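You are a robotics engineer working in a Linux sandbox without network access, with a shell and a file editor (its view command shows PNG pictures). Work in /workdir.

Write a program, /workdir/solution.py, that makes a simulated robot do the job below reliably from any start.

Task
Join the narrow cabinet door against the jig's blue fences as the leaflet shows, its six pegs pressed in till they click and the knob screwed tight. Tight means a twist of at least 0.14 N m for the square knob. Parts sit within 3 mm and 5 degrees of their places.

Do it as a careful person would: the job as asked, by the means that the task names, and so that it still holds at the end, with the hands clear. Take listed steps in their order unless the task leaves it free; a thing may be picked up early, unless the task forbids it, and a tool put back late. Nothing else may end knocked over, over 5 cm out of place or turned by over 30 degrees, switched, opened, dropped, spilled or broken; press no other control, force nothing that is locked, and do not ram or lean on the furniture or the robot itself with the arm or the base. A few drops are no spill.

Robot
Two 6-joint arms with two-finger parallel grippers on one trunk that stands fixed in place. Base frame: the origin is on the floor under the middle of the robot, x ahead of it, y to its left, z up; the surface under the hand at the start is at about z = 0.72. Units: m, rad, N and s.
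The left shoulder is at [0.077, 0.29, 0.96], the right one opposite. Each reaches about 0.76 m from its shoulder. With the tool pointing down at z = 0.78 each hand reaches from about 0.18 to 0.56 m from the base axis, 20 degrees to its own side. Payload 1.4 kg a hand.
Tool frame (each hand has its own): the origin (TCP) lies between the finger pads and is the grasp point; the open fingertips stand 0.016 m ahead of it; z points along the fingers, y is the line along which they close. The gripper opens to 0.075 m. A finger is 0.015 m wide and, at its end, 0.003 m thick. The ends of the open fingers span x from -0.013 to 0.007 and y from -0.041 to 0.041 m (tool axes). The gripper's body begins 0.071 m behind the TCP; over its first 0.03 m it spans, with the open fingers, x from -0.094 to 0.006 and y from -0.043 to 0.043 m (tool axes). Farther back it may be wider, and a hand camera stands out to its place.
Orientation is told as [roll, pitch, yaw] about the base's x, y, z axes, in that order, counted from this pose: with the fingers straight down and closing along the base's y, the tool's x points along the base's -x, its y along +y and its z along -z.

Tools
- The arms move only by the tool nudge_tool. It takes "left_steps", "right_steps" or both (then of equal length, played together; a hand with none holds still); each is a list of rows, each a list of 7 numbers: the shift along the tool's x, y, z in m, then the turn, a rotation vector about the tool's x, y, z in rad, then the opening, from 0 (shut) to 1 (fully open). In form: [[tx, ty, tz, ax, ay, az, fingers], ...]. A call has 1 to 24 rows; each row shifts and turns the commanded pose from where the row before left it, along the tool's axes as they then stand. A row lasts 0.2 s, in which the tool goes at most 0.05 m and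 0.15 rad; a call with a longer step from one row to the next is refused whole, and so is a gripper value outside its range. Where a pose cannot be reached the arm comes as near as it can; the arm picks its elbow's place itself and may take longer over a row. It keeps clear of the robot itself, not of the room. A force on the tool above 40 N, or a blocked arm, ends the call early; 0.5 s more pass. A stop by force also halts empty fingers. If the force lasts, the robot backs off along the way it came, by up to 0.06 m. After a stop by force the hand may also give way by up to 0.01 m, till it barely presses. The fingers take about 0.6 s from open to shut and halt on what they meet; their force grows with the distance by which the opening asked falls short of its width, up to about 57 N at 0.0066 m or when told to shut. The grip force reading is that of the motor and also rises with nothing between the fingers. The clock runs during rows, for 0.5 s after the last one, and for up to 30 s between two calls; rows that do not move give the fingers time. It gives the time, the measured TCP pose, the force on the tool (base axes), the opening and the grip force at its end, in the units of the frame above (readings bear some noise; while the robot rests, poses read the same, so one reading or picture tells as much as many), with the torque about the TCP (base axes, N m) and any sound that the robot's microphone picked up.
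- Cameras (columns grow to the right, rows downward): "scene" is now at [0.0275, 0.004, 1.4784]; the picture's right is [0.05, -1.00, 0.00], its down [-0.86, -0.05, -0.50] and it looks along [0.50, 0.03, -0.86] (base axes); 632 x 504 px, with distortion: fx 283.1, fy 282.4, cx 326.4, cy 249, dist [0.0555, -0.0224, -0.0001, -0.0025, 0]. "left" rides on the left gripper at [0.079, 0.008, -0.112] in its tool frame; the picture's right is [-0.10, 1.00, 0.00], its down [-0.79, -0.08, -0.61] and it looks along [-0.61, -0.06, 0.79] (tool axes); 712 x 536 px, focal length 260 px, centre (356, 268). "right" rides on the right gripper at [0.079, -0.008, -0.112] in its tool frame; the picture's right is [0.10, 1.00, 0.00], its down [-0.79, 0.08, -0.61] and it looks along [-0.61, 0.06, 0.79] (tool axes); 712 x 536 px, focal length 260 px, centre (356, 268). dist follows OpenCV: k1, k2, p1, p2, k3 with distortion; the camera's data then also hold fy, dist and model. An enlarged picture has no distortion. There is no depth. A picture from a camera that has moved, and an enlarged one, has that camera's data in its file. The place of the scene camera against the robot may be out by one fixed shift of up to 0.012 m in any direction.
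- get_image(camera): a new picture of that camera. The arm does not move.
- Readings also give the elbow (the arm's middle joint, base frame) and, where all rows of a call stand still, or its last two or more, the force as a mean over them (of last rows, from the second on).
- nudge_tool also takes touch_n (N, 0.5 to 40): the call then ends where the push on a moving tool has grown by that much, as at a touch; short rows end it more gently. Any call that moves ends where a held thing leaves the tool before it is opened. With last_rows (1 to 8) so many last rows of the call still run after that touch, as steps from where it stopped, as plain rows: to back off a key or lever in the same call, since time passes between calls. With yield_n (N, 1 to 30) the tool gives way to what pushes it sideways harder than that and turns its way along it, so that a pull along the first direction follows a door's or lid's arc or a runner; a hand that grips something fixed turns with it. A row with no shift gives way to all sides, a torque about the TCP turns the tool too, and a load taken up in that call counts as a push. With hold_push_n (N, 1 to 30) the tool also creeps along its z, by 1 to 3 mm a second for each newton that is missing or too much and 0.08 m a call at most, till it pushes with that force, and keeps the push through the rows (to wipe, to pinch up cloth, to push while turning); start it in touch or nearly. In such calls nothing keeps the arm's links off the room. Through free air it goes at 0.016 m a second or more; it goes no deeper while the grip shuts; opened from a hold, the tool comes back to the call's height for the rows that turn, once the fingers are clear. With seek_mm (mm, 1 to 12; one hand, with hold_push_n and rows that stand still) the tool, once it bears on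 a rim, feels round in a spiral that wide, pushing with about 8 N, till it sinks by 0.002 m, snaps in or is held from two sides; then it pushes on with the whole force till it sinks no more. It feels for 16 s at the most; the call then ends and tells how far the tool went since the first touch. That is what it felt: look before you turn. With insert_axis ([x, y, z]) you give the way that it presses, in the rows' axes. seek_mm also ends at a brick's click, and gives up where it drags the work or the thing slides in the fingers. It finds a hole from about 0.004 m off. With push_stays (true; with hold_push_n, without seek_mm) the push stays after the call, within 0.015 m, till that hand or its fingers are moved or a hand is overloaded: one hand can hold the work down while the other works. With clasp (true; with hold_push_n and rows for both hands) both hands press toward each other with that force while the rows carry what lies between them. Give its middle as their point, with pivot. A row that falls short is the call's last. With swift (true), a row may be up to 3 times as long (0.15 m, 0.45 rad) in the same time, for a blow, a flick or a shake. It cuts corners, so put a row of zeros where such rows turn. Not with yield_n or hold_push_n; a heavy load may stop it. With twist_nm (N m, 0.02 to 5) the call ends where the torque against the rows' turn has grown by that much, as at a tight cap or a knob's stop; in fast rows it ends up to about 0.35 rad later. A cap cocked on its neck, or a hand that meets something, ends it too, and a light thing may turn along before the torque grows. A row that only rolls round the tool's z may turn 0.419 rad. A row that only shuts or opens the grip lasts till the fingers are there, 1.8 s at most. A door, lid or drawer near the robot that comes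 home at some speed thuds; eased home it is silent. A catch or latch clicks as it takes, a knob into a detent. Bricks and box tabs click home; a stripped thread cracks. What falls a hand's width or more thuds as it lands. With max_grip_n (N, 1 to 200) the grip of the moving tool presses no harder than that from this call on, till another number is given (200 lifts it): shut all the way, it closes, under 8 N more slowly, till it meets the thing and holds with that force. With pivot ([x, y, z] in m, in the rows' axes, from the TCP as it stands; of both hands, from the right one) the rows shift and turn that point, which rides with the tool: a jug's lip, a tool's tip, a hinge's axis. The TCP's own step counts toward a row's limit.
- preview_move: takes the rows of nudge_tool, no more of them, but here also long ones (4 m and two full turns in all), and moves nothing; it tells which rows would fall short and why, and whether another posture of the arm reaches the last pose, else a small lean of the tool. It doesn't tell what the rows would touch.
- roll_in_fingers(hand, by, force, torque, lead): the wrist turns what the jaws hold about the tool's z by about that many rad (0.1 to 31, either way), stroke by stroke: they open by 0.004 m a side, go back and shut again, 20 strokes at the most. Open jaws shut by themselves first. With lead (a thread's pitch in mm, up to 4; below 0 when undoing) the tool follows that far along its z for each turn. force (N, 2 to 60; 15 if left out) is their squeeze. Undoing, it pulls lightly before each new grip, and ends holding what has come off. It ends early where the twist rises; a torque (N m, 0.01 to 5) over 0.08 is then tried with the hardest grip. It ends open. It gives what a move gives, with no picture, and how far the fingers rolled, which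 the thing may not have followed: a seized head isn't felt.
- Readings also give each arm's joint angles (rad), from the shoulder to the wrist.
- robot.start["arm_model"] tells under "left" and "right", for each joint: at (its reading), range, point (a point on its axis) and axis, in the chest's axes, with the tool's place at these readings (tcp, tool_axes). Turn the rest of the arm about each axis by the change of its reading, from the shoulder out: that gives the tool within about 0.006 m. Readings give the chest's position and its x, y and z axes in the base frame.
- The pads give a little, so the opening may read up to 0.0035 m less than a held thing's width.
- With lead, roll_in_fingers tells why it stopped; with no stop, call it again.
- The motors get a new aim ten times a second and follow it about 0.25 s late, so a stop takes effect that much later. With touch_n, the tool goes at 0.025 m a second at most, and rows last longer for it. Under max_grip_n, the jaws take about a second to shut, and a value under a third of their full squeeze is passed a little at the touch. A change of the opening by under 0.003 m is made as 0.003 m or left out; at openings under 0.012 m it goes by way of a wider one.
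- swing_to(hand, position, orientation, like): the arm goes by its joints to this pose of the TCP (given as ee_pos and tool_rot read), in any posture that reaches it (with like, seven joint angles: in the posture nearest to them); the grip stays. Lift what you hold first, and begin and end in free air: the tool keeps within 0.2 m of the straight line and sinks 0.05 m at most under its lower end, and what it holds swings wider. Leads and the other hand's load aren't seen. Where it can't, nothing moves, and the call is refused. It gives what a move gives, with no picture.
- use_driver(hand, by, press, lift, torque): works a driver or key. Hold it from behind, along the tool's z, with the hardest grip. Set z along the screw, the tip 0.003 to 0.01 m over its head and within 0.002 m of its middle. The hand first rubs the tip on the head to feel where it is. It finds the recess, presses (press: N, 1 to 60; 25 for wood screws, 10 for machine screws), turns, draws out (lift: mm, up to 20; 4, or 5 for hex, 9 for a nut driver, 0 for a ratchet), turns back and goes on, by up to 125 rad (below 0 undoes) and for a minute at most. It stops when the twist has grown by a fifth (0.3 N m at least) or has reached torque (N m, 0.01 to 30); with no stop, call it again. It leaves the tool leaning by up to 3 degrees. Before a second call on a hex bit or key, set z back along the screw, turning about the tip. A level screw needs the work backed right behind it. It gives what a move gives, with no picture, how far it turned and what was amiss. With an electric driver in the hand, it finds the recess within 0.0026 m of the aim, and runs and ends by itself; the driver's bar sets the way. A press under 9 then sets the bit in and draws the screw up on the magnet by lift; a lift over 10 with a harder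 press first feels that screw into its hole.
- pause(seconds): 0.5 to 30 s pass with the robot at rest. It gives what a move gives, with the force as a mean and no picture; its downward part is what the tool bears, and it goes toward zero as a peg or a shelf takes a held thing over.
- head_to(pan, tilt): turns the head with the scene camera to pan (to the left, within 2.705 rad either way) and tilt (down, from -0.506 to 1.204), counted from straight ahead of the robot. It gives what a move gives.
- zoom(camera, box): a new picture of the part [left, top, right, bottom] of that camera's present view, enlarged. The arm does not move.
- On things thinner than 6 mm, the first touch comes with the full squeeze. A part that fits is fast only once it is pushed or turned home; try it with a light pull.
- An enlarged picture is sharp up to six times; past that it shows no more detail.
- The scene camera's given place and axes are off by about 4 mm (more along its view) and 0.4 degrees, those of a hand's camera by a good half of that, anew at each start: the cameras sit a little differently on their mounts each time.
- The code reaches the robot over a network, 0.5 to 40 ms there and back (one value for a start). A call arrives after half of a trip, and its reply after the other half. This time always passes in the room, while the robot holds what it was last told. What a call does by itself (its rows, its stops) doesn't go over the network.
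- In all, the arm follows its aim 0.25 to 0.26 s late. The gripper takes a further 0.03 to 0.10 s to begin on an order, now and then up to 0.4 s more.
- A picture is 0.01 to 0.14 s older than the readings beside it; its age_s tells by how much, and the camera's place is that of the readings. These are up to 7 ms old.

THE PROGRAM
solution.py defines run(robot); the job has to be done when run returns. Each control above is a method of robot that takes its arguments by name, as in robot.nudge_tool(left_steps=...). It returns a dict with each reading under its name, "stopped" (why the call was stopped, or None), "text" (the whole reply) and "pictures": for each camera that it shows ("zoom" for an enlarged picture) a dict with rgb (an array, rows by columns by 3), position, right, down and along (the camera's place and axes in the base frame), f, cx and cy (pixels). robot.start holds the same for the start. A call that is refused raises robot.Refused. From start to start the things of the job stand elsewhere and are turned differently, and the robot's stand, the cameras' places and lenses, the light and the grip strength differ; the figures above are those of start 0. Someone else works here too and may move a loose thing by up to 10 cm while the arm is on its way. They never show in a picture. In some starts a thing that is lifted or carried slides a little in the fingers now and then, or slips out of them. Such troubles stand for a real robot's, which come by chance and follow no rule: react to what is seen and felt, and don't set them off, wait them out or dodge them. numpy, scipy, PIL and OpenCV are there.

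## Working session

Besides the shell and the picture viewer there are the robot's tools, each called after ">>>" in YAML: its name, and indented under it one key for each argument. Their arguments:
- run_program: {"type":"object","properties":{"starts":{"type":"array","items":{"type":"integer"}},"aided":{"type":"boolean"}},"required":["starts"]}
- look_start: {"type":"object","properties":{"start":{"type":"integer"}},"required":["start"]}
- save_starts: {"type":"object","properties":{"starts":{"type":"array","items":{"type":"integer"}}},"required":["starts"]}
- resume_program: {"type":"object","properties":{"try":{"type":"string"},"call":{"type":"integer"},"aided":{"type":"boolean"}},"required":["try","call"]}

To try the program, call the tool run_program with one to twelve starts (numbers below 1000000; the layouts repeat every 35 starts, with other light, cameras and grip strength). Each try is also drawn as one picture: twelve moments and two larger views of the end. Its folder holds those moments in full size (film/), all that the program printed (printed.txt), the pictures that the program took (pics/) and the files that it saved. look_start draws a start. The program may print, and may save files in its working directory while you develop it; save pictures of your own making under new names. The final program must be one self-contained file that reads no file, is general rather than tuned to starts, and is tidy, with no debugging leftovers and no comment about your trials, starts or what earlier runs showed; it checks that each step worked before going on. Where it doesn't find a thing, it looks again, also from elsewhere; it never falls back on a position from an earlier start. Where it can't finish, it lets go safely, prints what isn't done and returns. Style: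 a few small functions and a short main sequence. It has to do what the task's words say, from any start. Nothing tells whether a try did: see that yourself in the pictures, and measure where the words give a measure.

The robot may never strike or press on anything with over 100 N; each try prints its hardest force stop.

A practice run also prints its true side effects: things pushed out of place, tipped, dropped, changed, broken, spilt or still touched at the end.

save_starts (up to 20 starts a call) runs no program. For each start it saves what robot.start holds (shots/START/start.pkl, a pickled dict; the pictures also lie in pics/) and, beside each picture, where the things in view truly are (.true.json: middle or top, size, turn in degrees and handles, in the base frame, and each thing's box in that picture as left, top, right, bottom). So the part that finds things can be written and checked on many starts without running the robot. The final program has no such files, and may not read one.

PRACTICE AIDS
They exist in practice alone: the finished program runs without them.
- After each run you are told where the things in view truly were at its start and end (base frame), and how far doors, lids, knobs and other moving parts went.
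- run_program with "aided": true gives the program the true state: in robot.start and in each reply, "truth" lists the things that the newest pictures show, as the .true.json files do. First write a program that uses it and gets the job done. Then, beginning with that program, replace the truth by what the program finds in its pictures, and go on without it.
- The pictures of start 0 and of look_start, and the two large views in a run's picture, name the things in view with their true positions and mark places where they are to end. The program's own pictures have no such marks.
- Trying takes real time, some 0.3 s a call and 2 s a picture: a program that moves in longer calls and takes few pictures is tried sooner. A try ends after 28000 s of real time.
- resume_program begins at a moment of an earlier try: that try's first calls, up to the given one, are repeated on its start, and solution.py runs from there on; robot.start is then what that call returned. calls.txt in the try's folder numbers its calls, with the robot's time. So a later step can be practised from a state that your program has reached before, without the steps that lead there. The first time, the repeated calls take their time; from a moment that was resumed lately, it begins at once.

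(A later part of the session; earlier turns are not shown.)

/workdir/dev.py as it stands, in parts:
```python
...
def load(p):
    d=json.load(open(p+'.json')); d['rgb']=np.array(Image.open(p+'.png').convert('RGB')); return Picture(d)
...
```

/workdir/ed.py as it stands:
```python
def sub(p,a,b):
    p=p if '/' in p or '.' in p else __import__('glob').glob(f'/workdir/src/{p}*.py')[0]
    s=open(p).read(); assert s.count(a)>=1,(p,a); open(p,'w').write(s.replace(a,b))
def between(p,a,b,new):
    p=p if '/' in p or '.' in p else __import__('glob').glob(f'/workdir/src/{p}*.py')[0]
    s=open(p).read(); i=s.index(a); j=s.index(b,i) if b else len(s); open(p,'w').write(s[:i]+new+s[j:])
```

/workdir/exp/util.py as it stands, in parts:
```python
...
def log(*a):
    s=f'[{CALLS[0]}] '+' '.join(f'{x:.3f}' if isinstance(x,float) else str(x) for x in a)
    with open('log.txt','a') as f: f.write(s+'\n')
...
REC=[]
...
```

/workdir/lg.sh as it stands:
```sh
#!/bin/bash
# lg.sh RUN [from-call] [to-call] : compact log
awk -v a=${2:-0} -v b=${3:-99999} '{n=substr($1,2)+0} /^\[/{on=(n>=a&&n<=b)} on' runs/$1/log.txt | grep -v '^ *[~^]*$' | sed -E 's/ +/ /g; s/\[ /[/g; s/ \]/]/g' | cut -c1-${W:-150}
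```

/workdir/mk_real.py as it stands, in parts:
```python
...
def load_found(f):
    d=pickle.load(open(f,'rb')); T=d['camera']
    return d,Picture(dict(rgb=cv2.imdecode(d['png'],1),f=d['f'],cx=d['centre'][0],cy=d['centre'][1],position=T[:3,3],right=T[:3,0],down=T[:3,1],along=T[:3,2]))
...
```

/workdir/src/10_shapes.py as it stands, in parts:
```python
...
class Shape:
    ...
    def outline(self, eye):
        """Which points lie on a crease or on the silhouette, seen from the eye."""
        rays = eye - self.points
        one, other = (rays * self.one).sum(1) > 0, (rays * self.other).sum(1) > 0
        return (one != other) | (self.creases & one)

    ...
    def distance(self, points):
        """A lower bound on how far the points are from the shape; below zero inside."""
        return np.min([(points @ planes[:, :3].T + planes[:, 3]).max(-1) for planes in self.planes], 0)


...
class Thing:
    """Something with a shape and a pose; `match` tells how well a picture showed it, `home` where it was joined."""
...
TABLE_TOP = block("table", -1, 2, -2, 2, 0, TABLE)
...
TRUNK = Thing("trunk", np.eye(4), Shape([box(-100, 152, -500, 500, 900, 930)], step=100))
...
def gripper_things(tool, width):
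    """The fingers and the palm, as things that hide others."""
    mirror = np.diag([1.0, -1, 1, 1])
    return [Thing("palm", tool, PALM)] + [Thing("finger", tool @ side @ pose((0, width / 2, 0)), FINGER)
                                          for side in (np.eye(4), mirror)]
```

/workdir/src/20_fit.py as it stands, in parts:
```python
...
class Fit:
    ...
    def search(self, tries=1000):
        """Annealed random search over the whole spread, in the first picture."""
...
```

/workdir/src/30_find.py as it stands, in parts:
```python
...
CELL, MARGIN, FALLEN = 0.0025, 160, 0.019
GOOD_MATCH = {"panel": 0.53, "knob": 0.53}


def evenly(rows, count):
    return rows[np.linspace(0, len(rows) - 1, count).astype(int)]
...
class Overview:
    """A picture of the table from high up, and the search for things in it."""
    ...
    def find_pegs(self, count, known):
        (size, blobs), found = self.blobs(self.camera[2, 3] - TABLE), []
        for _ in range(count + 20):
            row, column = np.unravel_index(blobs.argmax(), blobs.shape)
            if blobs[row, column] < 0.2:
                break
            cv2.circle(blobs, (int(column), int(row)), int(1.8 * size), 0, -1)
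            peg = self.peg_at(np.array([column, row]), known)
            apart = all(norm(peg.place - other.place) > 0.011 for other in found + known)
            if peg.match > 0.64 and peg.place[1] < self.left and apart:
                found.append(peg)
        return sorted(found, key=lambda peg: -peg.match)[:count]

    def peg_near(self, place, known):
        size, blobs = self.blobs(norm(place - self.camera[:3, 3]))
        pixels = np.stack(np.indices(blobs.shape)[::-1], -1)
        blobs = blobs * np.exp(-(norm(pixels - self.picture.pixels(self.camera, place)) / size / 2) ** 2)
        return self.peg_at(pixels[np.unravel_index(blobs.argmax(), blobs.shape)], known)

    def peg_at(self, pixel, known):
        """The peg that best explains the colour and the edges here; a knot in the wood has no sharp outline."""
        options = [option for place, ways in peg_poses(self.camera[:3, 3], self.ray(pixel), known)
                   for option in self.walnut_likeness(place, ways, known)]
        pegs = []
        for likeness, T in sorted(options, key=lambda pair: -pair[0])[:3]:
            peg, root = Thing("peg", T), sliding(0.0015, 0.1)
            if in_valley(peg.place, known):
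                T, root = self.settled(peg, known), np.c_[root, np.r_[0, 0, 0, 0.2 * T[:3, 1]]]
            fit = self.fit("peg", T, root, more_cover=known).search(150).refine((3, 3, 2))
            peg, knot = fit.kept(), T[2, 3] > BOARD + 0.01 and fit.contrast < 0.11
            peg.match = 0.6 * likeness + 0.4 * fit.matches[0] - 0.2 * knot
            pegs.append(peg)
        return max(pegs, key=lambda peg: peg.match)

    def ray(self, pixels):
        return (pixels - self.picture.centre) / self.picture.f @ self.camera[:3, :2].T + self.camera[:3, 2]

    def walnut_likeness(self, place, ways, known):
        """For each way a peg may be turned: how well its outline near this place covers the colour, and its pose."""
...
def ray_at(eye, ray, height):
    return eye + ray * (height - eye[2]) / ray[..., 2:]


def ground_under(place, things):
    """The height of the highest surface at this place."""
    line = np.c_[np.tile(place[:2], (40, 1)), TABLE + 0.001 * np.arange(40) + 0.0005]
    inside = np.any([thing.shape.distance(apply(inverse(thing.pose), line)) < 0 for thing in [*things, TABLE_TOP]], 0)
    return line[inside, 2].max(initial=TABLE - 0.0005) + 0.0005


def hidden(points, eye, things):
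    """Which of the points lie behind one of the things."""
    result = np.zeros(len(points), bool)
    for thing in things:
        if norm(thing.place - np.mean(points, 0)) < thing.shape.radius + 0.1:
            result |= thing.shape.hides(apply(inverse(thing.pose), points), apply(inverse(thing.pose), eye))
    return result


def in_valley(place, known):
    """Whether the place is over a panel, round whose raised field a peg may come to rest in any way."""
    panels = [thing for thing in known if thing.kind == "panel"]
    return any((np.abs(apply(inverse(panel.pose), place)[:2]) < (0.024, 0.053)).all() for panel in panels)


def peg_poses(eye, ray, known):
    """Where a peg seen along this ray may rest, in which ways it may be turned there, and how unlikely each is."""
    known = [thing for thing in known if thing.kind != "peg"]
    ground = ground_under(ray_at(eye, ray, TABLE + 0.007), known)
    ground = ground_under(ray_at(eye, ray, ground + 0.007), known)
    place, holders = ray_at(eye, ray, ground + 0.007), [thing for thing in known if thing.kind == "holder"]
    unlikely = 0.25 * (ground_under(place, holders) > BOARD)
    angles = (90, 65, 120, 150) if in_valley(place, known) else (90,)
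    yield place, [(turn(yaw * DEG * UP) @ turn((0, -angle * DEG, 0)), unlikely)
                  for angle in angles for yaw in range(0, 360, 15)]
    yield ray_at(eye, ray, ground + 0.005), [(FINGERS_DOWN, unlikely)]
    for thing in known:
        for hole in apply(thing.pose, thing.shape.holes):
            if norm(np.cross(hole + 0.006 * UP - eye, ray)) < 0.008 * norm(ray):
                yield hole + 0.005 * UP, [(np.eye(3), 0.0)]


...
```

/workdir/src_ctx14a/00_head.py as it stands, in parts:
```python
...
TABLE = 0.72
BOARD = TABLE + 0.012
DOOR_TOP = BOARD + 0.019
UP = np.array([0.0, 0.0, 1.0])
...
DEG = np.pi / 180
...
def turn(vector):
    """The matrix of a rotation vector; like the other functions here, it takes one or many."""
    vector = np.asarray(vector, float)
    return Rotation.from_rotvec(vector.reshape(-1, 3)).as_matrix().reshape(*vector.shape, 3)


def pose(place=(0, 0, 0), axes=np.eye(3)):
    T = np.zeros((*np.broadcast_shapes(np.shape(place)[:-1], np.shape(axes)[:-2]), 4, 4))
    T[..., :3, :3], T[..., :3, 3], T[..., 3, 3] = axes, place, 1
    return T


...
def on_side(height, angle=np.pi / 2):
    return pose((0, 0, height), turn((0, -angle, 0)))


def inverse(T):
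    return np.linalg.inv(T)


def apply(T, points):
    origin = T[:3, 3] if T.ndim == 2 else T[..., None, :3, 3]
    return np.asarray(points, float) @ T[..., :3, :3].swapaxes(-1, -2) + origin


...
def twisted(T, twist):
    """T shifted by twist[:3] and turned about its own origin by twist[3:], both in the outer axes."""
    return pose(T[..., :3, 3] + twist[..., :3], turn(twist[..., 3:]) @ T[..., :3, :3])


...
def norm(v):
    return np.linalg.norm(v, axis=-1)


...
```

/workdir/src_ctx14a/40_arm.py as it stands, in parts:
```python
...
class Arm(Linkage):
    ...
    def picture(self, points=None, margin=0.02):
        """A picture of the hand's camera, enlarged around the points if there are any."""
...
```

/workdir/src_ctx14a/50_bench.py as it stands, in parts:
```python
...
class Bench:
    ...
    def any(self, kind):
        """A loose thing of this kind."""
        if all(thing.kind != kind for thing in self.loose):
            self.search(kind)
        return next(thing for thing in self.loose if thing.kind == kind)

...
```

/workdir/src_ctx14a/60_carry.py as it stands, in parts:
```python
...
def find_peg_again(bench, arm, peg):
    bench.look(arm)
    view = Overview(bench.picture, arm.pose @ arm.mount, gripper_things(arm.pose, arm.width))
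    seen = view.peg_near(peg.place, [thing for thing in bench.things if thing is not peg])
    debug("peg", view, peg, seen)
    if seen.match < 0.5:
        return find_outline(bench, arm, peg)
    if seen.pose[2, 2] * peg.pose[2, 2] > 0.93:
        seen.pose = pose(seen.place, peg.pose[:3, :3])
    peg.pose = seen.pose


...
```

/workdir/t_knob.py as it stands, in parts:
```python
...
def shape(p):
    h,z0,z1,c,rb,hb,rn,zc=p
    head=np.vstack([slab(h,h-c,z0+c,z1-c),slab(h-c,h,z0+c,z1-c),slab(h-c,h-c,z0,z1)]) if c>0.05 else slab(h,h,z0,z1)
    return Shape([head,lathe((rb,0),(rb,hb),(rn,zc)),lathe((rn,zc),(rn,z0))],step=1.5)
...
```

```bash
cd /workdir && python - <<'E'
exec(open('ed.py').read())
between('30','def ground_under(place, things):','def hidden(','''def ground_under(place, things):
    """The height of the highest surface at this place, or at each of many."""
    heights = TABLE + 0.001 * np.arange(40) + 0.0005
    line = place[..., None, :] * (1, 1, 0) + np.outer(heights, UP)
    inside = np.any([thing.shape.distance(apply(inverse(thing.pose), line)) < 0 for thing in [*things, TABLE_TOP]], 0)
    return np.where(inside, heights, TABLE - 0.0005).max(-1) + 0.0005


''')
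between('30','def peg_poses(eye, ray, known):','    yield ray_at(eye, ray, ground + 0.005)','''def peg_poses(eye, ray, known, expected):
    """Where a peg seen along this ray may rest, in which ways it may be turned there, and how unlikely each is."""
    known, levels = [thing for thing in known if thing.kind != "peg"], np.arange(TABLE, DOOR_TOP + 0.002, 0.001)
    grounds = ground_under(ray_at(eye, ray, levels[:, None] + 0.007), known)
    ground = grounds[(np.abs(grounds - levels) + 0.02 * np.abs(levels + 0.007 - expected[2, 3])).argmin()]
    place, holders = ray_at(eye, ray, ground + 0.007), [thing for thing in known if thing.kind == "holder"]
    unlikely, valley = 0.25 * (ground_under(place, holders) > BOARD), in_valley(place, known)
    for angle, height in VALLEY_RESTS if valley else PEG_RESTS:
        odd = not valley and angle != 90 and abs(np.cos(angle * DEG) - expected[2, 2]) > 0.25
        ways = turn(np.outer(range(0, 360, 15), DEG * UP)) @ turn((0, -angle * DEG, 0))
        yield ray_at(eye, ray, ground + height), [(axes, unlikely + 0.1 * odd) for axes in ways]
''')
sub('30','''GOOD_MATCH = {"panel": 0.53, "knob": 0.53}
''','''GOOD_MATCH = {"panel": 0.53, "knob": 0.53}
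PEG_RESTS = [(90, 0.007), (66, 0.0084), (134, 0.0073)]
VALLEY_RESTS = [(angle, 0.007) for angle in (90, 65, 120, 150)]
''')
sub('30','peg = self.peg_at(np.array([column, row]), known)','peg = self.peg_at(np.array([column, row]), known, on_side(TABLE + 0.007))')
between('30','    def peg_near(self, place, known):','        pegs = []','''    def peg_near(self, expected, known):
        size, blobs = self.blobs(norm(expected[:3, 3] - self.camera[:3, 3]))
        pixels = np.stack(np.indices(blobs.shape)[::-1], -1)
        blobs = blobs * np.exp(-(norm(pixels - self.picture.pixels(self.camera, expected[:3, 3])) / size / 2) ** 2)
        return self.peg_at(pixels[np.unravel_index(blobs.argmax(), blobs.shape)], known, expected)

    def peg_at(self, pixel, known, expected):
        """The peg that best explains the colour and the edges here; a knot in the wood has no sharp outline."""
        options = [option for place, ways in peg_poses(self.camera[:3, 3], self.ray(pixel), known, expected)
                   for option in self.walnut_likeness(place, ways, known)]
''')
sub('60','view.peg_near(peg.place,','view.peg_near(peg.pose,')
E
sed -n 1,12p runs/050_start166/calls.txt; sed -n 975,980p runs/050_start166/calls.txt | cut -c1-200; ls runs/050_start166/pics | sed -n '1,6p;600,606p'
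cat > t_pegs3.py <<'E'
from mk_real import *
import re
tot=0;t0=time.time()
for f in eval(sys.argv[1]):
    d,pic=load_found(f); ov=Overview(pic,d['camera'],[TRUNK,Thing('leaflet',d['leaflet'])])
    known=[Thing('jig',d['jig'])]+[Thing(*t) for t in d['joined']]+[Thing(*t) for t in d['loose'] if t[0]!='peg']
    old=[t[1] for t in d['loose'] if t[0]=='peg']; new=ov.find_pegs(len(old),known)
    if len(new)!=len(old): print(f,'count',len(new),len(old))
    for p in new:
        T=min(old,key=lambda T:norm(T[:3,3]-p.place)); tot+=1
        a=np.arccos(np.clip(T[:3,2]@p.pose[:3,2],-1,1))/DEG
        if norm(T[:3,3]-p.place)>.0015 or a>12: print(f[5:],(T[:3,3]*1000).round(),'tilt %.0f -> %.0f'%(np.arccos(T[2,2].clip(-1,1))/DEG,np.arccos(p.pose[2,2].clip(-1,1))/DEG),'d %.1f ang %.0f m %.2f'%(norm(T[:3,3]-p.place)*1000,a,p.match))
print(tot,time.time()-t0)
E
export OMP_NUM_THREADS=1 OPENBLAS_NUM_THREADS=1; python t_pegs3.py "sorted(glob.glob('runs/04[6-8]_*/found001.pkl')+glob.glob('runs/050_*/found001.pkl'))" > tmp/p1.txt & python t_pegs3.py "[f for f in sorted(glob.glob('runs/04[78]_*/found[12]*.pkl')+glob.glob('runs/050_*/found[12]*.pkl')) if '120' not in f and '165' not in f and '174' not in f]" > tmp/p2.txt; wait; cat tmp/p1.txt tmp/p2.txt
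```

```text
1 1.3 s swing_to
2 2.9 s swing_to
3 3.9 s head_to
4 3.9 s get_image
5 4.0 s zoom
6 4.0 s zoom
7 4.0 s zoom
8 4.1 s zoom
9 4.1 s zoom
10 4.2 s zoom
11 16.1 s nudge_tool
12 16.1 s zoom
975 1196.0 s zoom
976 1204.9 s nudge_tool
977 1204.9 s get_image
978 1205.6 s get_image
979 1205.6 s zoom
980 1207.8 s nudge_tool
000_left.json
000_left.png
000_right.json
000_right.png
000_scene.json
000_scene.png
2116_right.png
2117_zoom.json
2117_zoom.png
2133_right.json
2133_right.png
2134_zoom.json
2134_zoom.png
046_start107/found001.pkl [ 655. -225.  727.] tilt 90 -> 90 d 1.3 ang 12 m 0.83
046_start114/found001.pkl [ 584. -322.  727.] tilt 90 -> 90 d 0.4 ang 14 m 0.86
050_start140/found001.pkl [622. -88. 727.] tilt 90 -> 90 d 1.8 ang 10 m 0.78
050_start168/found001.pkl [ 649. -421.  727.] tilt 90 -> 90 d 2.3 ang 12 m 0.79
050_start174/found001.pkl [ 651. -220.  727.] tilt 90 -> 90 d 2.5 ang 11 m 0.72
288 243.69675469398499
047_start121/found110.pkl [489.  25. 754.] tilt 169 -> 145 d 0.8 ang 24 m 0.82
047_start121/found110.pkl [ 366. -110.  725.] tilt 180 -> 180 d 43.7 ang 0 m 0.80
047_start121/found115.pkl [487.  25. 757.] tilt 168 -> 143 d 1.2 ang 26 m 0.83
047_start121/found115.pkl [ 366. -110.  725.] tilt 180 -> 180 d 43.8 ang 0 m 0.78
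047_start121/found117.pkl [ 366. -110.  725.] tilt 180 -> 180 d 43.8 ang 0 m 0.78
047_start121/found122.pkl [ 487. -123.  727.] tilt 90 -> 90 d 0.2 ang 16 m 0.79
047_start121/found127.pkl [487.  25. 756.] tilt 143 -> 141 d 1.4 ang 17 m 0.84
047_start121/found127.pkl [ 366. -110.  725.] tilt 180 -> 180 d 43.8 ang 0 m 0.79
runs/047_start124/found164.pkl count 1 2
050_start151/found150.pkl [ 293. -120.  725.] tilt 180 -> 134 d 3.7 ang 46 m 0.84
050_start166/found117.pkl [476. -78. 739.] tilt 90 -> 134 d 2.7 ang 58 m 0.87
050_start166/found140.pkl [478. -77. 739.] tilt 90 -> 134 d 2.7 ang 52 m 0.86
050_start166/found180.pkl [480. -78. 739.] tilt 90 -> 134 d 2.8 ang 45 m 0.89
050_start166/found184.pkl [479. -81. 737.] tilt 180 -> 134 d 2.7 ang 46 m 0.88
179 490.8115944862366
```

```bash
cd /workdir && cat > t_pegs4.py <<'E'
from mk_real import *
import re
from collections import Counter
C=Counter()
for run in eval(sys.argv[1]):
    if not os.path.exists(run+'/cp_7.pkl'): continue
    cp=pickle.load(open(run+'/cp_7.pkl','rb')); REC=pickle.load(open(run+'/rec.pkl','rb'))
    known=[Thing('jig',cp['jig'])]+[Thing(*t) for t in cp['joined']]+[Thing(*t) for t in cp['loose'] if t[0]=='holder']
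    lines=[l for l in open(run+'/log.txt') if l[0]=='[' and ' press ' not in l and '  >' not in l]
    for i,l in enumerate(lines):
        m=re.match(r'\[(\d+)\] o\d+ peg ([\d.]+)',l)
        if not m: continue
        c=int(m.group(1)); side=re.search('look (\w+)',lines[i-1]); 
        if not side: continue
        side=side.group(1); f=f'{run}/pics/{c}_{side}' if c>99 else f'{run}/pics/0{c}_{side}'
        if not os.path.exists(f+'.png'): continue
        r=[r for r in REC if r['call']<c and r['side']==side][-1]
        if r['by']!='follow': continue
        corr=np.array(re.search(r'arm \[([^\]]*)\]',lines[i-1]).group(1).split(),float)*np.r_[[.001]*3,[DEG]*3]
        tool=twisted(r['pose'],corr); mount=cp['arms'][side=='right']['mount']
        at=tool[:3,3]+0.01*tool[:3,2]-0.045*UP
        g=ground_under(at,known); at[2]=g+0.007
        ov=Overview(load(f),tool@mount,gripper_things(tool,r['reply'][side+'_width']))
        p=ov.peg_near(pose(at,on_side(0)[:3,:3]),known); a=round(np.arccos(p.pose[2,2].clip(-1,1))/DEG); C[a]+=1
        if a not in(0,90,180) or abs(p.match-float(m.group(2)))>.15: print(run[5:],c,side,'tilt',a,'match %.2f was'%p.match,m.group(2),(p.place*1000).round(),lines[i+1][:60].strip(),flush=True)
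print(C)
E
export OMP_NUM_THREADS=1 OPENBLAS_NUM_THREADS=1; python t_pegs4.py "sorted(glob.glob('runs/050_*'))" > tmp/p1.txt 2>&1 & python t_pegs4.py "sorted(glob.glob('runs/048_*'))" > tmp/p2.txt 2>&1; wait; cat tmp/p1.txt tmp/p2.txt | cut -c1-170
```

```text
/workdir/t_pegs4.py:13: SyntaxWarning: invalid escape sequence '\w'
  c=int(m.group(1)); side=re.search('look (\w+)',lines[i-1]);
050_start143 556 right tilt 90 match 0.60 was 0.80 [ 370. -333.  727.] [556] plan peg right 3.683 3.527
050_start151 1332 right tilt 90 match 0.72 was 0.92 [ 328. -198.  727.] [1340] o235 look right 0.87 arm [ 0.4 -0.5  0.2 -0.  -0.  -0
050_start153 585 right tilt 90 match 0.10 was 0.81 [ 719. -303.  745.] [598] o100 look right 0.84 arm [-0.6 -0.4 -0.9  0.   0.1 -0.
Counter({90: 6})
/workdir/t_pegs4.py:13: SyntaxWarning: invalid escape sequence '\w'
  c=int(m.group(1)); side=re.search('look (\w+)',lines[i-1]);
048_start131 432 right tilt 90 match -0.21 was 0.72 [ 613. -227.  745.] [443] o80 look right 0.85 arm [ 0.2 -1.7 -0.2 -0.2 -0.  -0.1
048_start138 1121 right tilt 90 match 0.61 was 0.89 [ 801. -146.  727.] [1129] o151 look right 0.84 arm [ 0.  -0.5  0.2  0.1 -0.1 -0
Counter({90: 2})
```

```bash
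cd /workdir && ls runs/050_start153/pics/*.png | wc -l; ls runs/050_start153/pics | grep png | sort -n | tr '\n' ' ' | cut -c1-900; echo; grep -c "get_image\|zoom" runs/050_start153/calls.txt; sed -n 583,587p runs/050_start153/calls.txt; W=150 ./lg.sh 050_start153 580 586
```

```text
285
000_left.png 000_right.png 000_scene.png 004_scene.png 005_zoom.png 006_zoom.png 007_zoom.png 008_zoom.png 009_zoom.png 010_zoom.png 013_zoom.png 014_left.png 016_left.png 019_left.png 021_left.png 026_zoom.png 027_right.png 030_right.png 032_right.png 035_right.png 042_left.png 045_zoom.png 046_zoom.png 047_zoom.png 048_zoom.png 049_zoom.png 050_zoom.png 055_right.png 071_zoom.png 074_zoom.png 075_right.png 088_zoom.png 091_left.png 106_zoom.png 110_right.png 121_right.png 128_zoom.png 130_left.png 143_zoom.png 145_zoom.png 146_left.png 157_zoom.png 161_left.png 166_left.png 173_zoom.png 176_left.png 188_zoom.png 191_left.png 204_zoom.png 208_zoom.png 209_left.png 221_zoom.png 223_left.png 235_zoom.png 238_left.png 251_left.png 258_zoom.png 260_left.png 265_left.png 272_zoom.png 274_left.png 289_zoom.png 290_zoom.png 291_zoom.png 292_zoom.png 293_zoom.png 294_zoom.png 296_left.png 307_z

282
583 788.6 s zoom
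584 795.5 s nudge_tool
585 795.5 s get_image
586 797.2 s nudge_tool
587 798.4 s nudge_tool
[580] DONE 7 765
[583] o97 inspect stile 0.96 0.89 [-0.2 0.1 0.3]
[583] offset door 0.893 [-0.92 -0.28] -0.089
[583] plan peg right -2.094 -2.228
[585] o98 look right 0.85 arm [-0.2 0.9 0.2 -0.1 -0.1 -0.1]
[585] o99 peg 0.81 [1.1 -0.5 0. 0. 0. -0.1]
```

```bash
cd /workdir && ls runs/050_start153/pics | grep png | sort -n | sed -n 140,165p | tr '\n' ' '; grep "get_image\|zoom" runs/050_start153/calls.txt | sed -n 137,162p | awk '{printf $1" "$4"; "}'
```

```text
783_zoom.png 784_left.png 797_right.png 805_right.png 806_zoom.png 823_zoom.png 826_right.png 827_zoom.png 833_right.png 834_zoom.png 860_left.png 861_zoom.png 868_left.png 869_zoom.png 935_left.png 936_zoom.png 941_left.png 942_zoom.png 978_zoom.png 980_left.png 992_zoom.png 994_right.png 1007_zoom.png 1010_right.png 1019_right.png 1020_zoom.png 730 zoom; 731 get_image; 744 get_image; 752 get_image; 753 zoom; 769 zoom; 772 get_image; 773 zoom; 779 get_image; 780 zoom; 805 get_image; 806 zoom; 813 get_image; 814 zoom; 879 get_image; 880 zoom; 885 get_image; 886 zoom; 921 zoom; 923 get_image; 935 zoom; 937 get_image; 950 zoom; 953 get_image; 961 get_image; 962 zoom; 
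```

```bash
cd /workdir && wc -l src/*.py && cat src/00_head.py src/40_arm.py
```

```text
    95 src/00_head.py
   144 src/10_shapes.py
   215 src/20_fit.py
   352 src/30_find.py
   323 src/40_arm.py
   341 src/50_bench.py
   463 src/60_carry.py
   158 src/70_frame.py
    97 src/80_pegs.py
    82 src/85_knob.py
    57 src/89_work.py
    16 src/90_main.py
  2343 total
"""Join the narrow cabinet door on its jig: frame, six pegs, knob.

The head camera finds the things; the hand cameras, matched against edge models of the things, tell where the
soft arms truly are.  Lengths are in m and angles in rad, except in the shapes, which are given in mm.
"""
import contextlib
import functools
import itertools
from collections import Counter, namedtuple

import cv2
import numpy as np
from scipy.linalg import block_diag
from scipy.ndimage import maximum_filter
from scipy.spatial import ConvexHull
from scipy.spatial.transform import Rotation

TABLE = 0.72
BOARD = TABLE + 0.012
DOOR_TOP = BOARD + 0.019
UP = np.array([0.0, 0.0, 1.0])
FINGERS_DOWN = np.diag([-1.0, 1.0, -1.0])
RANDOM = np.random.default_rng(0)
DEG = np.pi / 180


class Trouble(Exception):
    """A step did not work out."""


# ---------------------------------------------------------------- poses

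def turn(vector):
    """The matrix of a rotation vector; like the other functions here, it takes one or many."""
    vector = np.asarray(vector, float)
    return Rotation.from_rotvec(vector.reshape(-1, 3)).as_matrix().reshape(*vector.shape, 3)


def pose(place=(0, 0, 0), axes=np.eye(3)):
    T = np.zeros((*np.broadcast_shapes(np.shape(place)[:-1], np.shape(axes)[:-2]), 4, 4))
    T[..., :3, :3], T[..., :3, 3], T[..., 3, 3] = axes, place, 1
    return T


def flat(x, y, z=0.0, yaw=0.0):
    return pose((x, y, z), turn((0, 0, yaw)))


def on_side(height, angle=np.pi / 2):
    return pose((0, 0, height), turn((0, -angle, 0)))


def inverse(T):
    return np.linalg.inv(T)


def apply(T, points):
    origin = T[:3, 3] if T.ndim == 2 else T[..., None, :3, 3]
    return np.asarray(points, float) @ T[..., :3, :3].swapaxes(-1, -2) + origin


def shifted(T, by):
    return pose(T[..., :3, 3] + by, T[..., :3, :3])


def twisted(T, twist):
    """T shifted by twist[:3] and turned about its own origin by twist[3:], both in the outer axes."""
    return pose(T[..., :3, 3] + twist[..., :3], turn(twist[..., 3:]) @ T[..., :3, :3])


def twist_to(start, end):
    change = end[..., :3, :3] @ start[..., :3, :3].swapaxes(-1, -2)
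    vector = Rotation.from_matrix(change.reshape(-1, 3, 3)).as_rotvec().reshape(change.shape[:-1])
    return np.concatenate([end[..., :3, 3] - start[..., :3, 3], vector], -1)


def heading(T):
    return np.arctan2(T[..., 1, 0], T[..., 0, 0])


def lies_flat(T):
    return T[2, 2] > 0.9995


def wrap(angle, period=2 * np.pi):
    return (angle + period / 2) % period - period / 2


def norm(v):
    return np.linalg.norm(v, axis=-1)


def tool_axes(yaw, tilt, roll=0.0):
    """Fingers down, rolled about themselves, pointed ahead by tilt (the camera sinks) and turned to yaw."""
    return turn((0, 0, yaw)) @ turn((0, -tilt, 0)) @ turn((0, 0, roll)) @ FINGERS_DOWN

# ---------------------------------------------------------------- an arm, and how it differs from its readings

JOINTS = [0, 1, 3, 4, 5, 6]
USUAL_ERRORS = np.r_[[0] * 6, 0, 1, 11, 15, [0] * 8, 2.2, 1.3, 0.4, 0.2, 1.2, 0.6, [0] * 6] / 1000
ERROR_SIZES = np.r_[[40] * 6, 4, 4, 8, 8, 9, 9, 9, 15, 15, 1, 1, 1, [0.6] * 6, 1, 1, 1, 3, 3, 3] / 1000
PLAY = 0.0023
FRICTION_LAG = np.array([1.0, 5.5, 5.0, 8.0, 8.0, 8.0]) / 1000
FLEX = np.array([0, 0.3, 1.5, 11, 15, 0]) / 1000
GIVE = FLEX + 1 / np.array([200, 500, 340, 18, 18, 18])
BENT_ELBOW = 0.6
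READING_NOISE = np.r_[[0.0003] * 3, [0.001] * 3]


def read_pose(reply, side):
    axes = Rotation.from_euler("xyz", reply[side + "_tool_rot"]).as_matrix() @ FINGERS_DOWN
    return pose(reply[side + "_ee_pos"], axes)


def straight(*corners):
    """Poses close together on straight lines through the corners."""
    poses = [corners[0]]
    for corner in corners[1:]:
        leg = twist_to(poses[-1], corner)
        count = int(max(norm(leg[:3]) / 0.008, norm(leg[3:]) / 0.05)) + 2
        poses += list(twisted(poses[-1], np.outer(np.arange(1, count + 1) / count, leg)))
    return np.array(poses)


class Linkage:
    """The arm's joints, with a Kalman filter on its errors.

    The errors are: six joint offsets, four sags under gravity, the base's shift and tilt, the tool's shift, six
    backlashes, and a twist that holds only near the present pose.  `taut` tells which way each backlash is taken up.
    """

    def __init__(self, start, side):
        model = start["arm_model"][side]
        self.zero, self.limits = np.array(model["at"])[JOINTS], np.array(model["range"])[JOINTS].T + [[0.03], [-0.03]]
        self.limits[0, 2] = 0.36
        self.pivots = np.array(model["point"])[JOINTS] + start["chest position"]
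        self.axes = np.array(model["axis"])[JOINTS]
        self.axes /= norm(self.axes)[:, None]
        self.tool = pose(np.add(model["tcp"], start["chest position"]),
                         Rotation.from_matrix(np.transpose(model["tool_axes"])).as_matrix())
        self.errors, self.covariance, self.taut = USUAL_ERRORS, np.diag(ERROR_SIZES ** 2), np.zeros(6)

    def chain(self, q):
        """The tool's pose as it would be read, its twist for each joint, and the joints' places."""
        T, pivots, axes = pose(np.zeros((*q.shape[:-1], 3))), [], []
        for k, (pivot, axis) in enumerate(zip(self.pivots, self.axes)):
            pivots.append(T[..., :3, :3] @ pivot + T[..., :3, 3])
            axes.append(T[..., :3, :3] @ axis)
            R = turn((q[..., k, None] - self.zero[k]) * axis)
            T = T @ pose(pivot - R @ pivot, R)
        T, pivots, axes = T @ self.tool, np.stack(pivots, -2), np.stack(axes, -2)
        return T, np.concatenate([np.cross(axes, T[..., None, :3, 3] - pivots), axes], -1).swapaxes(-1, -2), pivots

    def gravity(self, q):
        """Roughly the torques that the links' weights put on the four middle joints."""
        T, twists, pivots = self.chain(q)
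        centres = [(pivots[..., k, :] + pivots[..., k + 1, :]) / 2 for k in (1, 2, 3)]
        centres += [pivots[..., 5, :], (T @ (-0.044, 0, -0.09, 1))[..., :3]]
        weights = 9.81 * np.array([1.3, 1.0, 0.45, 0.4, 0.6])
        return np.stack([sum(w * (np.cross(UP, c - pivots[..., j, :]) * twists[..., 3:, j]).sum(-1)
                             for c, w in zip(centres[j - 1:], weights[j - 1:])) for j in range(1, 5)], -1)

    def true(self, q):
        """The tool's true pose at these readings, and its twists for each error."""
        torques = self.gravity(q)
        bent = q + self.errors[:6]
        bent[..., 1:5] += self.errors[6:10] * torques
        T, twists, _ = self.chain(bent)
        slope = np.zeros((*q.shape[:-1], 6, len(self.errors)))
        slope[..., :6], slope[..., 6:10] = twists, twists[..., 1:5] * torques[..., None, :]
        slope[..., :5, 10:15], slope[..., :3, 15:18] = np.eye(5), T[..., :3, :3]
        slope[..., 18:24], slope[..., 24:] = -twists * self.taut, np.eye(6)
        for k in (0, 1):
            slope[..., :3, 13 + k] = np.cross(np.eye(3)[k], T[..., :3, 3] - self.pivots[0])
        return twisted(T, slope[..., 10:] @ self.errors[10:]), slope

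    def solve(self, targets, seed=None, rounds=18):
        """The readings that bring the tool to the targets, and by how much (m) they miss."""
        if seed is None:
            wrist = targets[..., :3, 3] - 0.19 * targets[..., :3, 2] - self.pivots[0]
            seed = np.zeros((*targets.shape[:-2], 6)) + (0, 0.6, 1.6, 0.6, 1.57, 0)
            seed[..., 0] = self.axes[0, 2] * np.arctan2(wrist[..., 1], wrist[..., 0])
        q, scale = np.zeros((*targets.shape[:-2], 6)) + seed, np.r_[1, 1, 1, 0.15, 0.15, 0.15]
        for _ in range(rounds):
            T, slope = self.true(q)
            miss, twists = twist_to(T, targets) * scale, slope[..., :6] * scale[:, None]
            if norm(miss).max() < 2e-5:
                break
            pull = np.einsum("...ij,...i->...j", twists, miss)
            free = ~((q <= self.limits[0]) & (pull < 0) | (q >= self.limits[1]) & (pull > 0))
            twists = twists * free[..., None, :]
            damping = (2e-5 + 0.2 * norm(miss) ** 2 / (norm(miss) + 0.01))[..., None, None] * np.eye(6)
            step = np.linalg.solve(twists.swapaxes(-1, -2) @ twists + damping, (pull * free)[..., None])[..., 0]
            q = (q + step).clip(*self.limits)
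        return q, norm(miss)

    def forget_local(self, travel):
        kept = np.r_[np.ones(24), np.full(6, np.exp(-travel / 0.15))]
        self.errors = self.errors * kept
        self.covariance = self.covariance * np.outer(kept, kept) + np.diag((1 - kept ** 2) * ERROR_SIZES ** 2)

    def doubt(self, q):
        slope = self.true(q)[1]
        return np.linalg.cholesky(slope @ self.covariance @ slope.T + np.diag(READING_NOISE ** 2))

    def learn(self, q, fit):
        """Takes in what a fit that began with doubt(q) has found out about the tool's pose."""
        gain = self.covariance @ self.true(q)[1].T @ np.linalg.inv(fit.roots[0][:, :6]).T
        self.errors = self.errors + gain @ fit.guess[:6]
        self.covariance = self.covariance - gain @ (np.eye(6) - np.linalg.inv(fit.information)[:6, :6]) @ gain.T


class Arm(Linkage):
    """An arm's moves and pictures. `held` is the thing in its fingers, `hold` the tool's pose in that thing's frame."""

    def __init__(self, robot, side):
        super().__init__(robot.start, side)
        self.robot, self.side, self.sign = robot, side, 1 if side == "left" else -1
        self.q, self.opening, self.held, self.hold, self.origin = self.zero, 0.075, None, None, None
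        self.parking = pose((0.15, 0.55 * self.sign, 1.02), tool_axes(0.9 * self.sign, 0))
        self.view, self.clicked, self.stopped = Picture(robot.start["pictures"][side]), False, ""
        self.note(robot.start)
        self.command = self.read
        self.mount = inverse(self.read) @ self.view.told

    def note(self, reply):
        self.reply, self.read = reply, read_pose(reply, self.side)
        self.width, self.force = reply[self.side + "_width"], np.array(reply[self.side + "_ft_force"])
        q = self.readings_for(self.read, np.array(reply[self.side + "_joint angles"])[JOINTS])
        self.clicked |= "snap" in reply["text"]
        self.forget_local(0.25 * norm(q - self.q))
        self.q, self.taut = q, (self.taut + (q - self.q) / PLAY).clip(-1, 1)

    def readings_for(self, T, q, damping=1e-3):
        for _ in range(2):
            there, twists, _ = self.chain(q)
            q = q + np.linalg.solve(twists.T @ twists + damping * np.eye(6), twists.T @ twist_to(there, T))
        return q

    @property
    def pose(self):
        return self.true(self.q)[0]

    def send(self, commands, **options):
        """Plays poses, as the robot would read them, row by row; tells whether all were played."""
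        self.stopped = ""
        for first in range(0, len(commands), 24):
            poses = np.array([self.command, *commands[first:first + 24]])
            steps = twist_to(np.eye(4), inverse(poses[:-1]) @ poses[1:])
            rows = [[*step, float(self.opening / 0.075)] for step in steps.tolist()]
            self.note(self.robot.nudge_tool(**{self.side + "_steps": rows}, **options))
            self.command = poses[-1]
            if self.reply["stopped"] or "out of reach" in self.reply["text"]:
                self.stopped = self.reply["stopped"] or "out of reach"
                self.swing(self.read)
                if self.held and "left the tool" in self.stopped:
                    self.lose()
                return False
        return True

    def lose(self):
        thing, self.held = self.held, None
        thing.pose = self.pose @ inverse(self.hold)
        raise Trouble(f"the {thing.kind} has slipped out of the fingers")

    def play(self, commands, pace, **options):
        """Goes through these joint commands, easing in and out."""
        poses = np.array([self.command, *self.chain(np.array(commands))[0]])
        legs = twist_to(poses[:-1], poses[1:])
        time = np.r_[0, np.cumsum(np.maximum(norm(legs[:, :3]) / 0.046, norm(legs[:, 3:]) / 0.138) / pace + 1e-9)]
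        count = int(np.ceil(time[-1] + 1.2))
        speeds = np.minimum(np.minimum(np.arange(count) + 0.6, np.arange(count)[::-1] * 0.5 + 0.25), 1)
        at = np.interp(np.cumsum(speeds) / speeds.sum() * time[-1], time, np.arange(len(time)))
        leg = at.astype(int).clip(0, len(legs) - 1)
        poses = twisted(poses[leg], legs[leg] * (at - leg)[:, None])
        return self.send([*poses, poses[-1]], **options)

    @property
    def lead(self):
        """How far each joint's command is ahead of its reading."""
        return self.readings_for(self.command, self.q, 1e-7) - self.q

    def follow(self, path, pace, **options):
        """Goes through these joint readings, with each joint's command ahead by its friction and backlash."""
        lead, taut, commands = self.lead, self.taut, []
        for q, step in zip(path, np.diff([self.q, *path], axis=0)):
            lead, taut = (lead + 6 * step).clip(-FRICTION_LAG, FRICTION_LAG), (taut + step / PLAY).clip(-1, 1)
            commands.append(q + lead + (taut - self.taut) * self.errors[18:24])
        arrived = self.play(commands, pace, **options)
        if arrived:
            self.taut = taut
        return arrived

    def move(self, *targets, pace=0.4, **options):
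        """Straight lines of the tool through the targets."""
        path, miss = self.solve(straight(self.pose, *targets)[1:], self.q)
        if miss.max() > 0.006:
            raise Trouble("the way is out of reach")
        return self.follow(path, pace, **options)

    def rise(self, height, pace=0.4):
        """Straight up. Near full stretch, where the force reading stops free moves, an empty hand leans outward."""
        outward = np.cross(self.pose[:3, 3] - self.pivots[0], UP)
        leans = np.linspace(0, 0 if self.held else min(4 * height, 0.45), 8)
        targets = twisted(shifted(self.pose, height * UP), np.outer(leans, np.r_[0, 0, 0, outward / norm(outward)]))
        ends, miss = self.solve(targets, self.q)
        target = targets[(ends[:, 2].clip(max=BENT_ELBOW) - 20 * miss - 0.1 * leans).argmax()]
        for _ in range(3):
            if self.follow(self.solve(straight(self.pose, target)[1:], self.q)[0], pace):
                return

    def park(self):
        for _ in range(5):
            if self.pose[2, 3] < TABLE + 0.14:
                self.rise(TABLE + 0.16 - self.pose[2, 3], 0.8)
            elif self.swing(self.parking):
                return
        raise Trouble(f"the {self.side} arm does not get clear of the table")

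    def shift(self, by, stride=0.003, **options):
        """A small move by the three big joints alone, which stick and slip less than those of the wrist."""
        slope, count = self.true(self.q)[1][:3, :3], int(norm(by) / stride) + 1
        step = np.r_[np.linalg.solve(slope.T @ slope + 2e-4 * np.eye(3), slope.T @ by), 0, 0, 0]
        way = np.sign(step) * (np.abs(step) > 0.0005)
        start = self.q + way * FRICTION_LAG + np.abs(way) * (way - self.taut) * self.errors[18:24]
        return self.send(self.chain(start + np.outer(np.r_[1:count + 1, count] / count, step))[0], **options)

    def miss(self, target, point=(0, 0, 0)):
        """The way from a point that rides on the tool to where it is with the tool at the target."""
        return apply(target, point) - apply(self.pose, point)

    def bearing(self, point):
        """Where a point that rides on the tool is, with the links bent by the upward force on it."""
        twists = self.true(self.q)[1][:3, 1:5]
        return apply(self.pose, point) + twists @ (FLEX[1:5] * twists[2] * max(0.0, self.force[2] - 1))

    def creep(self, spot, point=(0, 0, 0), force=8, tolerance=0.0005):
        """Brings a point of the tool down to the spot in small steps, or till it clicks, strays or pushes this hard.

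        Once it bears, the commands of all joints lead so that the push stays upright, by little more than is felt.
        """
        command, level, pushed = self.q + self.lead, self.bearing(point)[2], max(0.0, self.force[2])
        for count in range(80):
            at, twists = self.bearing(point), self.true(self.q)[1][:3, :6]
            debug("press", self, spot - at)
            bears, aside = np.clip((self.force[2] - 2) / 3, 0, 1), norm((spot - at)[:2])
            if norm(spot - at) < tolerance + 0.00003 * count or self.force[2] > force:
                return
            if bears > 0.4 and (at[2] < spot[2] + tolerance or aside > 0.007):
                return
            level = np.clip(level + bears * (at[2] - level), at[2] - 0.004, at[2] + 0.004)
            down = min(level - spot[2], 2.2 * tolerance if aside < 2.2 * tolerance and bears < 0.5 else 0.0004)
            steps = np.linalg.solve(twists[:, :3].T @ twists[:, :3] + 2e-4 * np.eye(3), twists[:, :3].T)
            gains = 0.25 * bears + (1 - bears) * np.array([0.7, 0.6, 0.25])
            command[:3] += gains * (steps @ (np.r_[spot[:2], level] - at).clip(-0.004, 0.004)) - steps[:, 2] * down
            more = np.clip(max(0.0, self.force[2]) * 1.25 + 3 - pushed, -1.6, 1.6 * bears)
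            command, level, pushed = command - more * GIVE * twists[2], level - down, pushed + more
            if not self.send([self.chain(command)[0]] * 2):
                raise Trouble("the hand was stopped on its way down")
            if "snap" in self.reply["text"]:
                return

    def drag(self, targets, push):
        """Presses down along the targets; the soft arm is sent further till it gets there or slips off."""
        way = self.miss(targets[-1]) * (1, 1, 0)
        self.move(*targets, pace=0.12, hold_push_n=push, insert_axis=(-self.read[2, :3]).tolist())
        for _ in range(4):
            miss = self.miss(targets[-1])
            debug("dragging", miss * 1000, self.force)
            if miss @ way < 0.004 * norm(way) or miss[2] > 0.0055 or self.stopped:
                break
            self.send(shifted(self.command, np.outer((0.3, 0.6, 0.6), miss * (1, 1, 0))), hold_push_n=push,
                      insert_axis=(-self.read[2, :3]).tolist())
        self.swing(self.read)

    def ease(self):
        """Takes the push off the tool."""
        self.play([self.q + FLEX * self.true(self.q)[1][2, :6] * max(0.0, self.force[2])], 0.2)

    def grip(self, opening, **options):
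        self.opening = min(opening, 0.075)
        self.send([self.command] * 2, **options)

    def swing(self, T):
        """Goes by the robot's own way to a pose as it is read, which also renews the record of the command."""
        self.note(self.robot.swing_to(
            hand=self.side, position=T[:3, 3].tolist(), like=np.insert(self.q, 2, 0).tolist(),
            orientation=Rotation.from_matrix(T[:3, :3] @ FINGERS_DOWN).as_euler("xyz").tolist()))
        self.command = self.read if self.reply["stopped"] else T
        return not self.reply["stopped"]

    def picture(self, points=None, margin=0.02):
        """A picture of the hand's camera, enlarged around the points if there are any."""
        if points is None:
            return Picture(self.robot.get_image(camera=self.side)["pictures"][self.side])
        view, camera = self.view, self.pose @ self.mount
        pixels = view.pixels(camera, points).clip(0, view.size)
        half = np.ptp(pixels, axis=0) / 2 + margin * view.f / norm(points.mean(0) - camera[:3, 3])
        half = view.size / 2 * np.clip((2 * half / view.size).max(), 1 / 6, 1)
        middle = ((pixels.min(0) + pixels.max(0)) / 2).clip(half, view.size - half)
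        return Picture(self.zoom(middle - half, middle + half))

    def zoom(self, low, high):
        return self.robot.zoom(camera=self.side, box=np.r_[low, high].tolist())["pictures"]["zoom"]

    def wide_picture(self):
        """The part of the view that the fingers leave free, finer than a plain picture shows it."""
        corners = itertools.product((0.02, 0.33, 0.64), (0, 0.31))
        return mosaic([self.zoom(self.view.size * corner, self.view.size * np.add(corner, 0.34)) for corner in corners])

    def find_mount(self):
        """The open fingertips show how the camera sits on the hand."""
        picture = self.picture(apply(self.pose, OPEN_TIPS.points), 0.008)
        fit = Fit([picture], self.mount, np.eye(4), spread(*[0.0025] * 3, *[0.004] * 3),
                  [(Thing("tips", np.eye(4), OPEN_TIPS), FIXED)]).search().refine()
        if fit.matches[0] > 0.8:
            self.mount = fit.keep()
        return fit.matches[0] > 0.8
```

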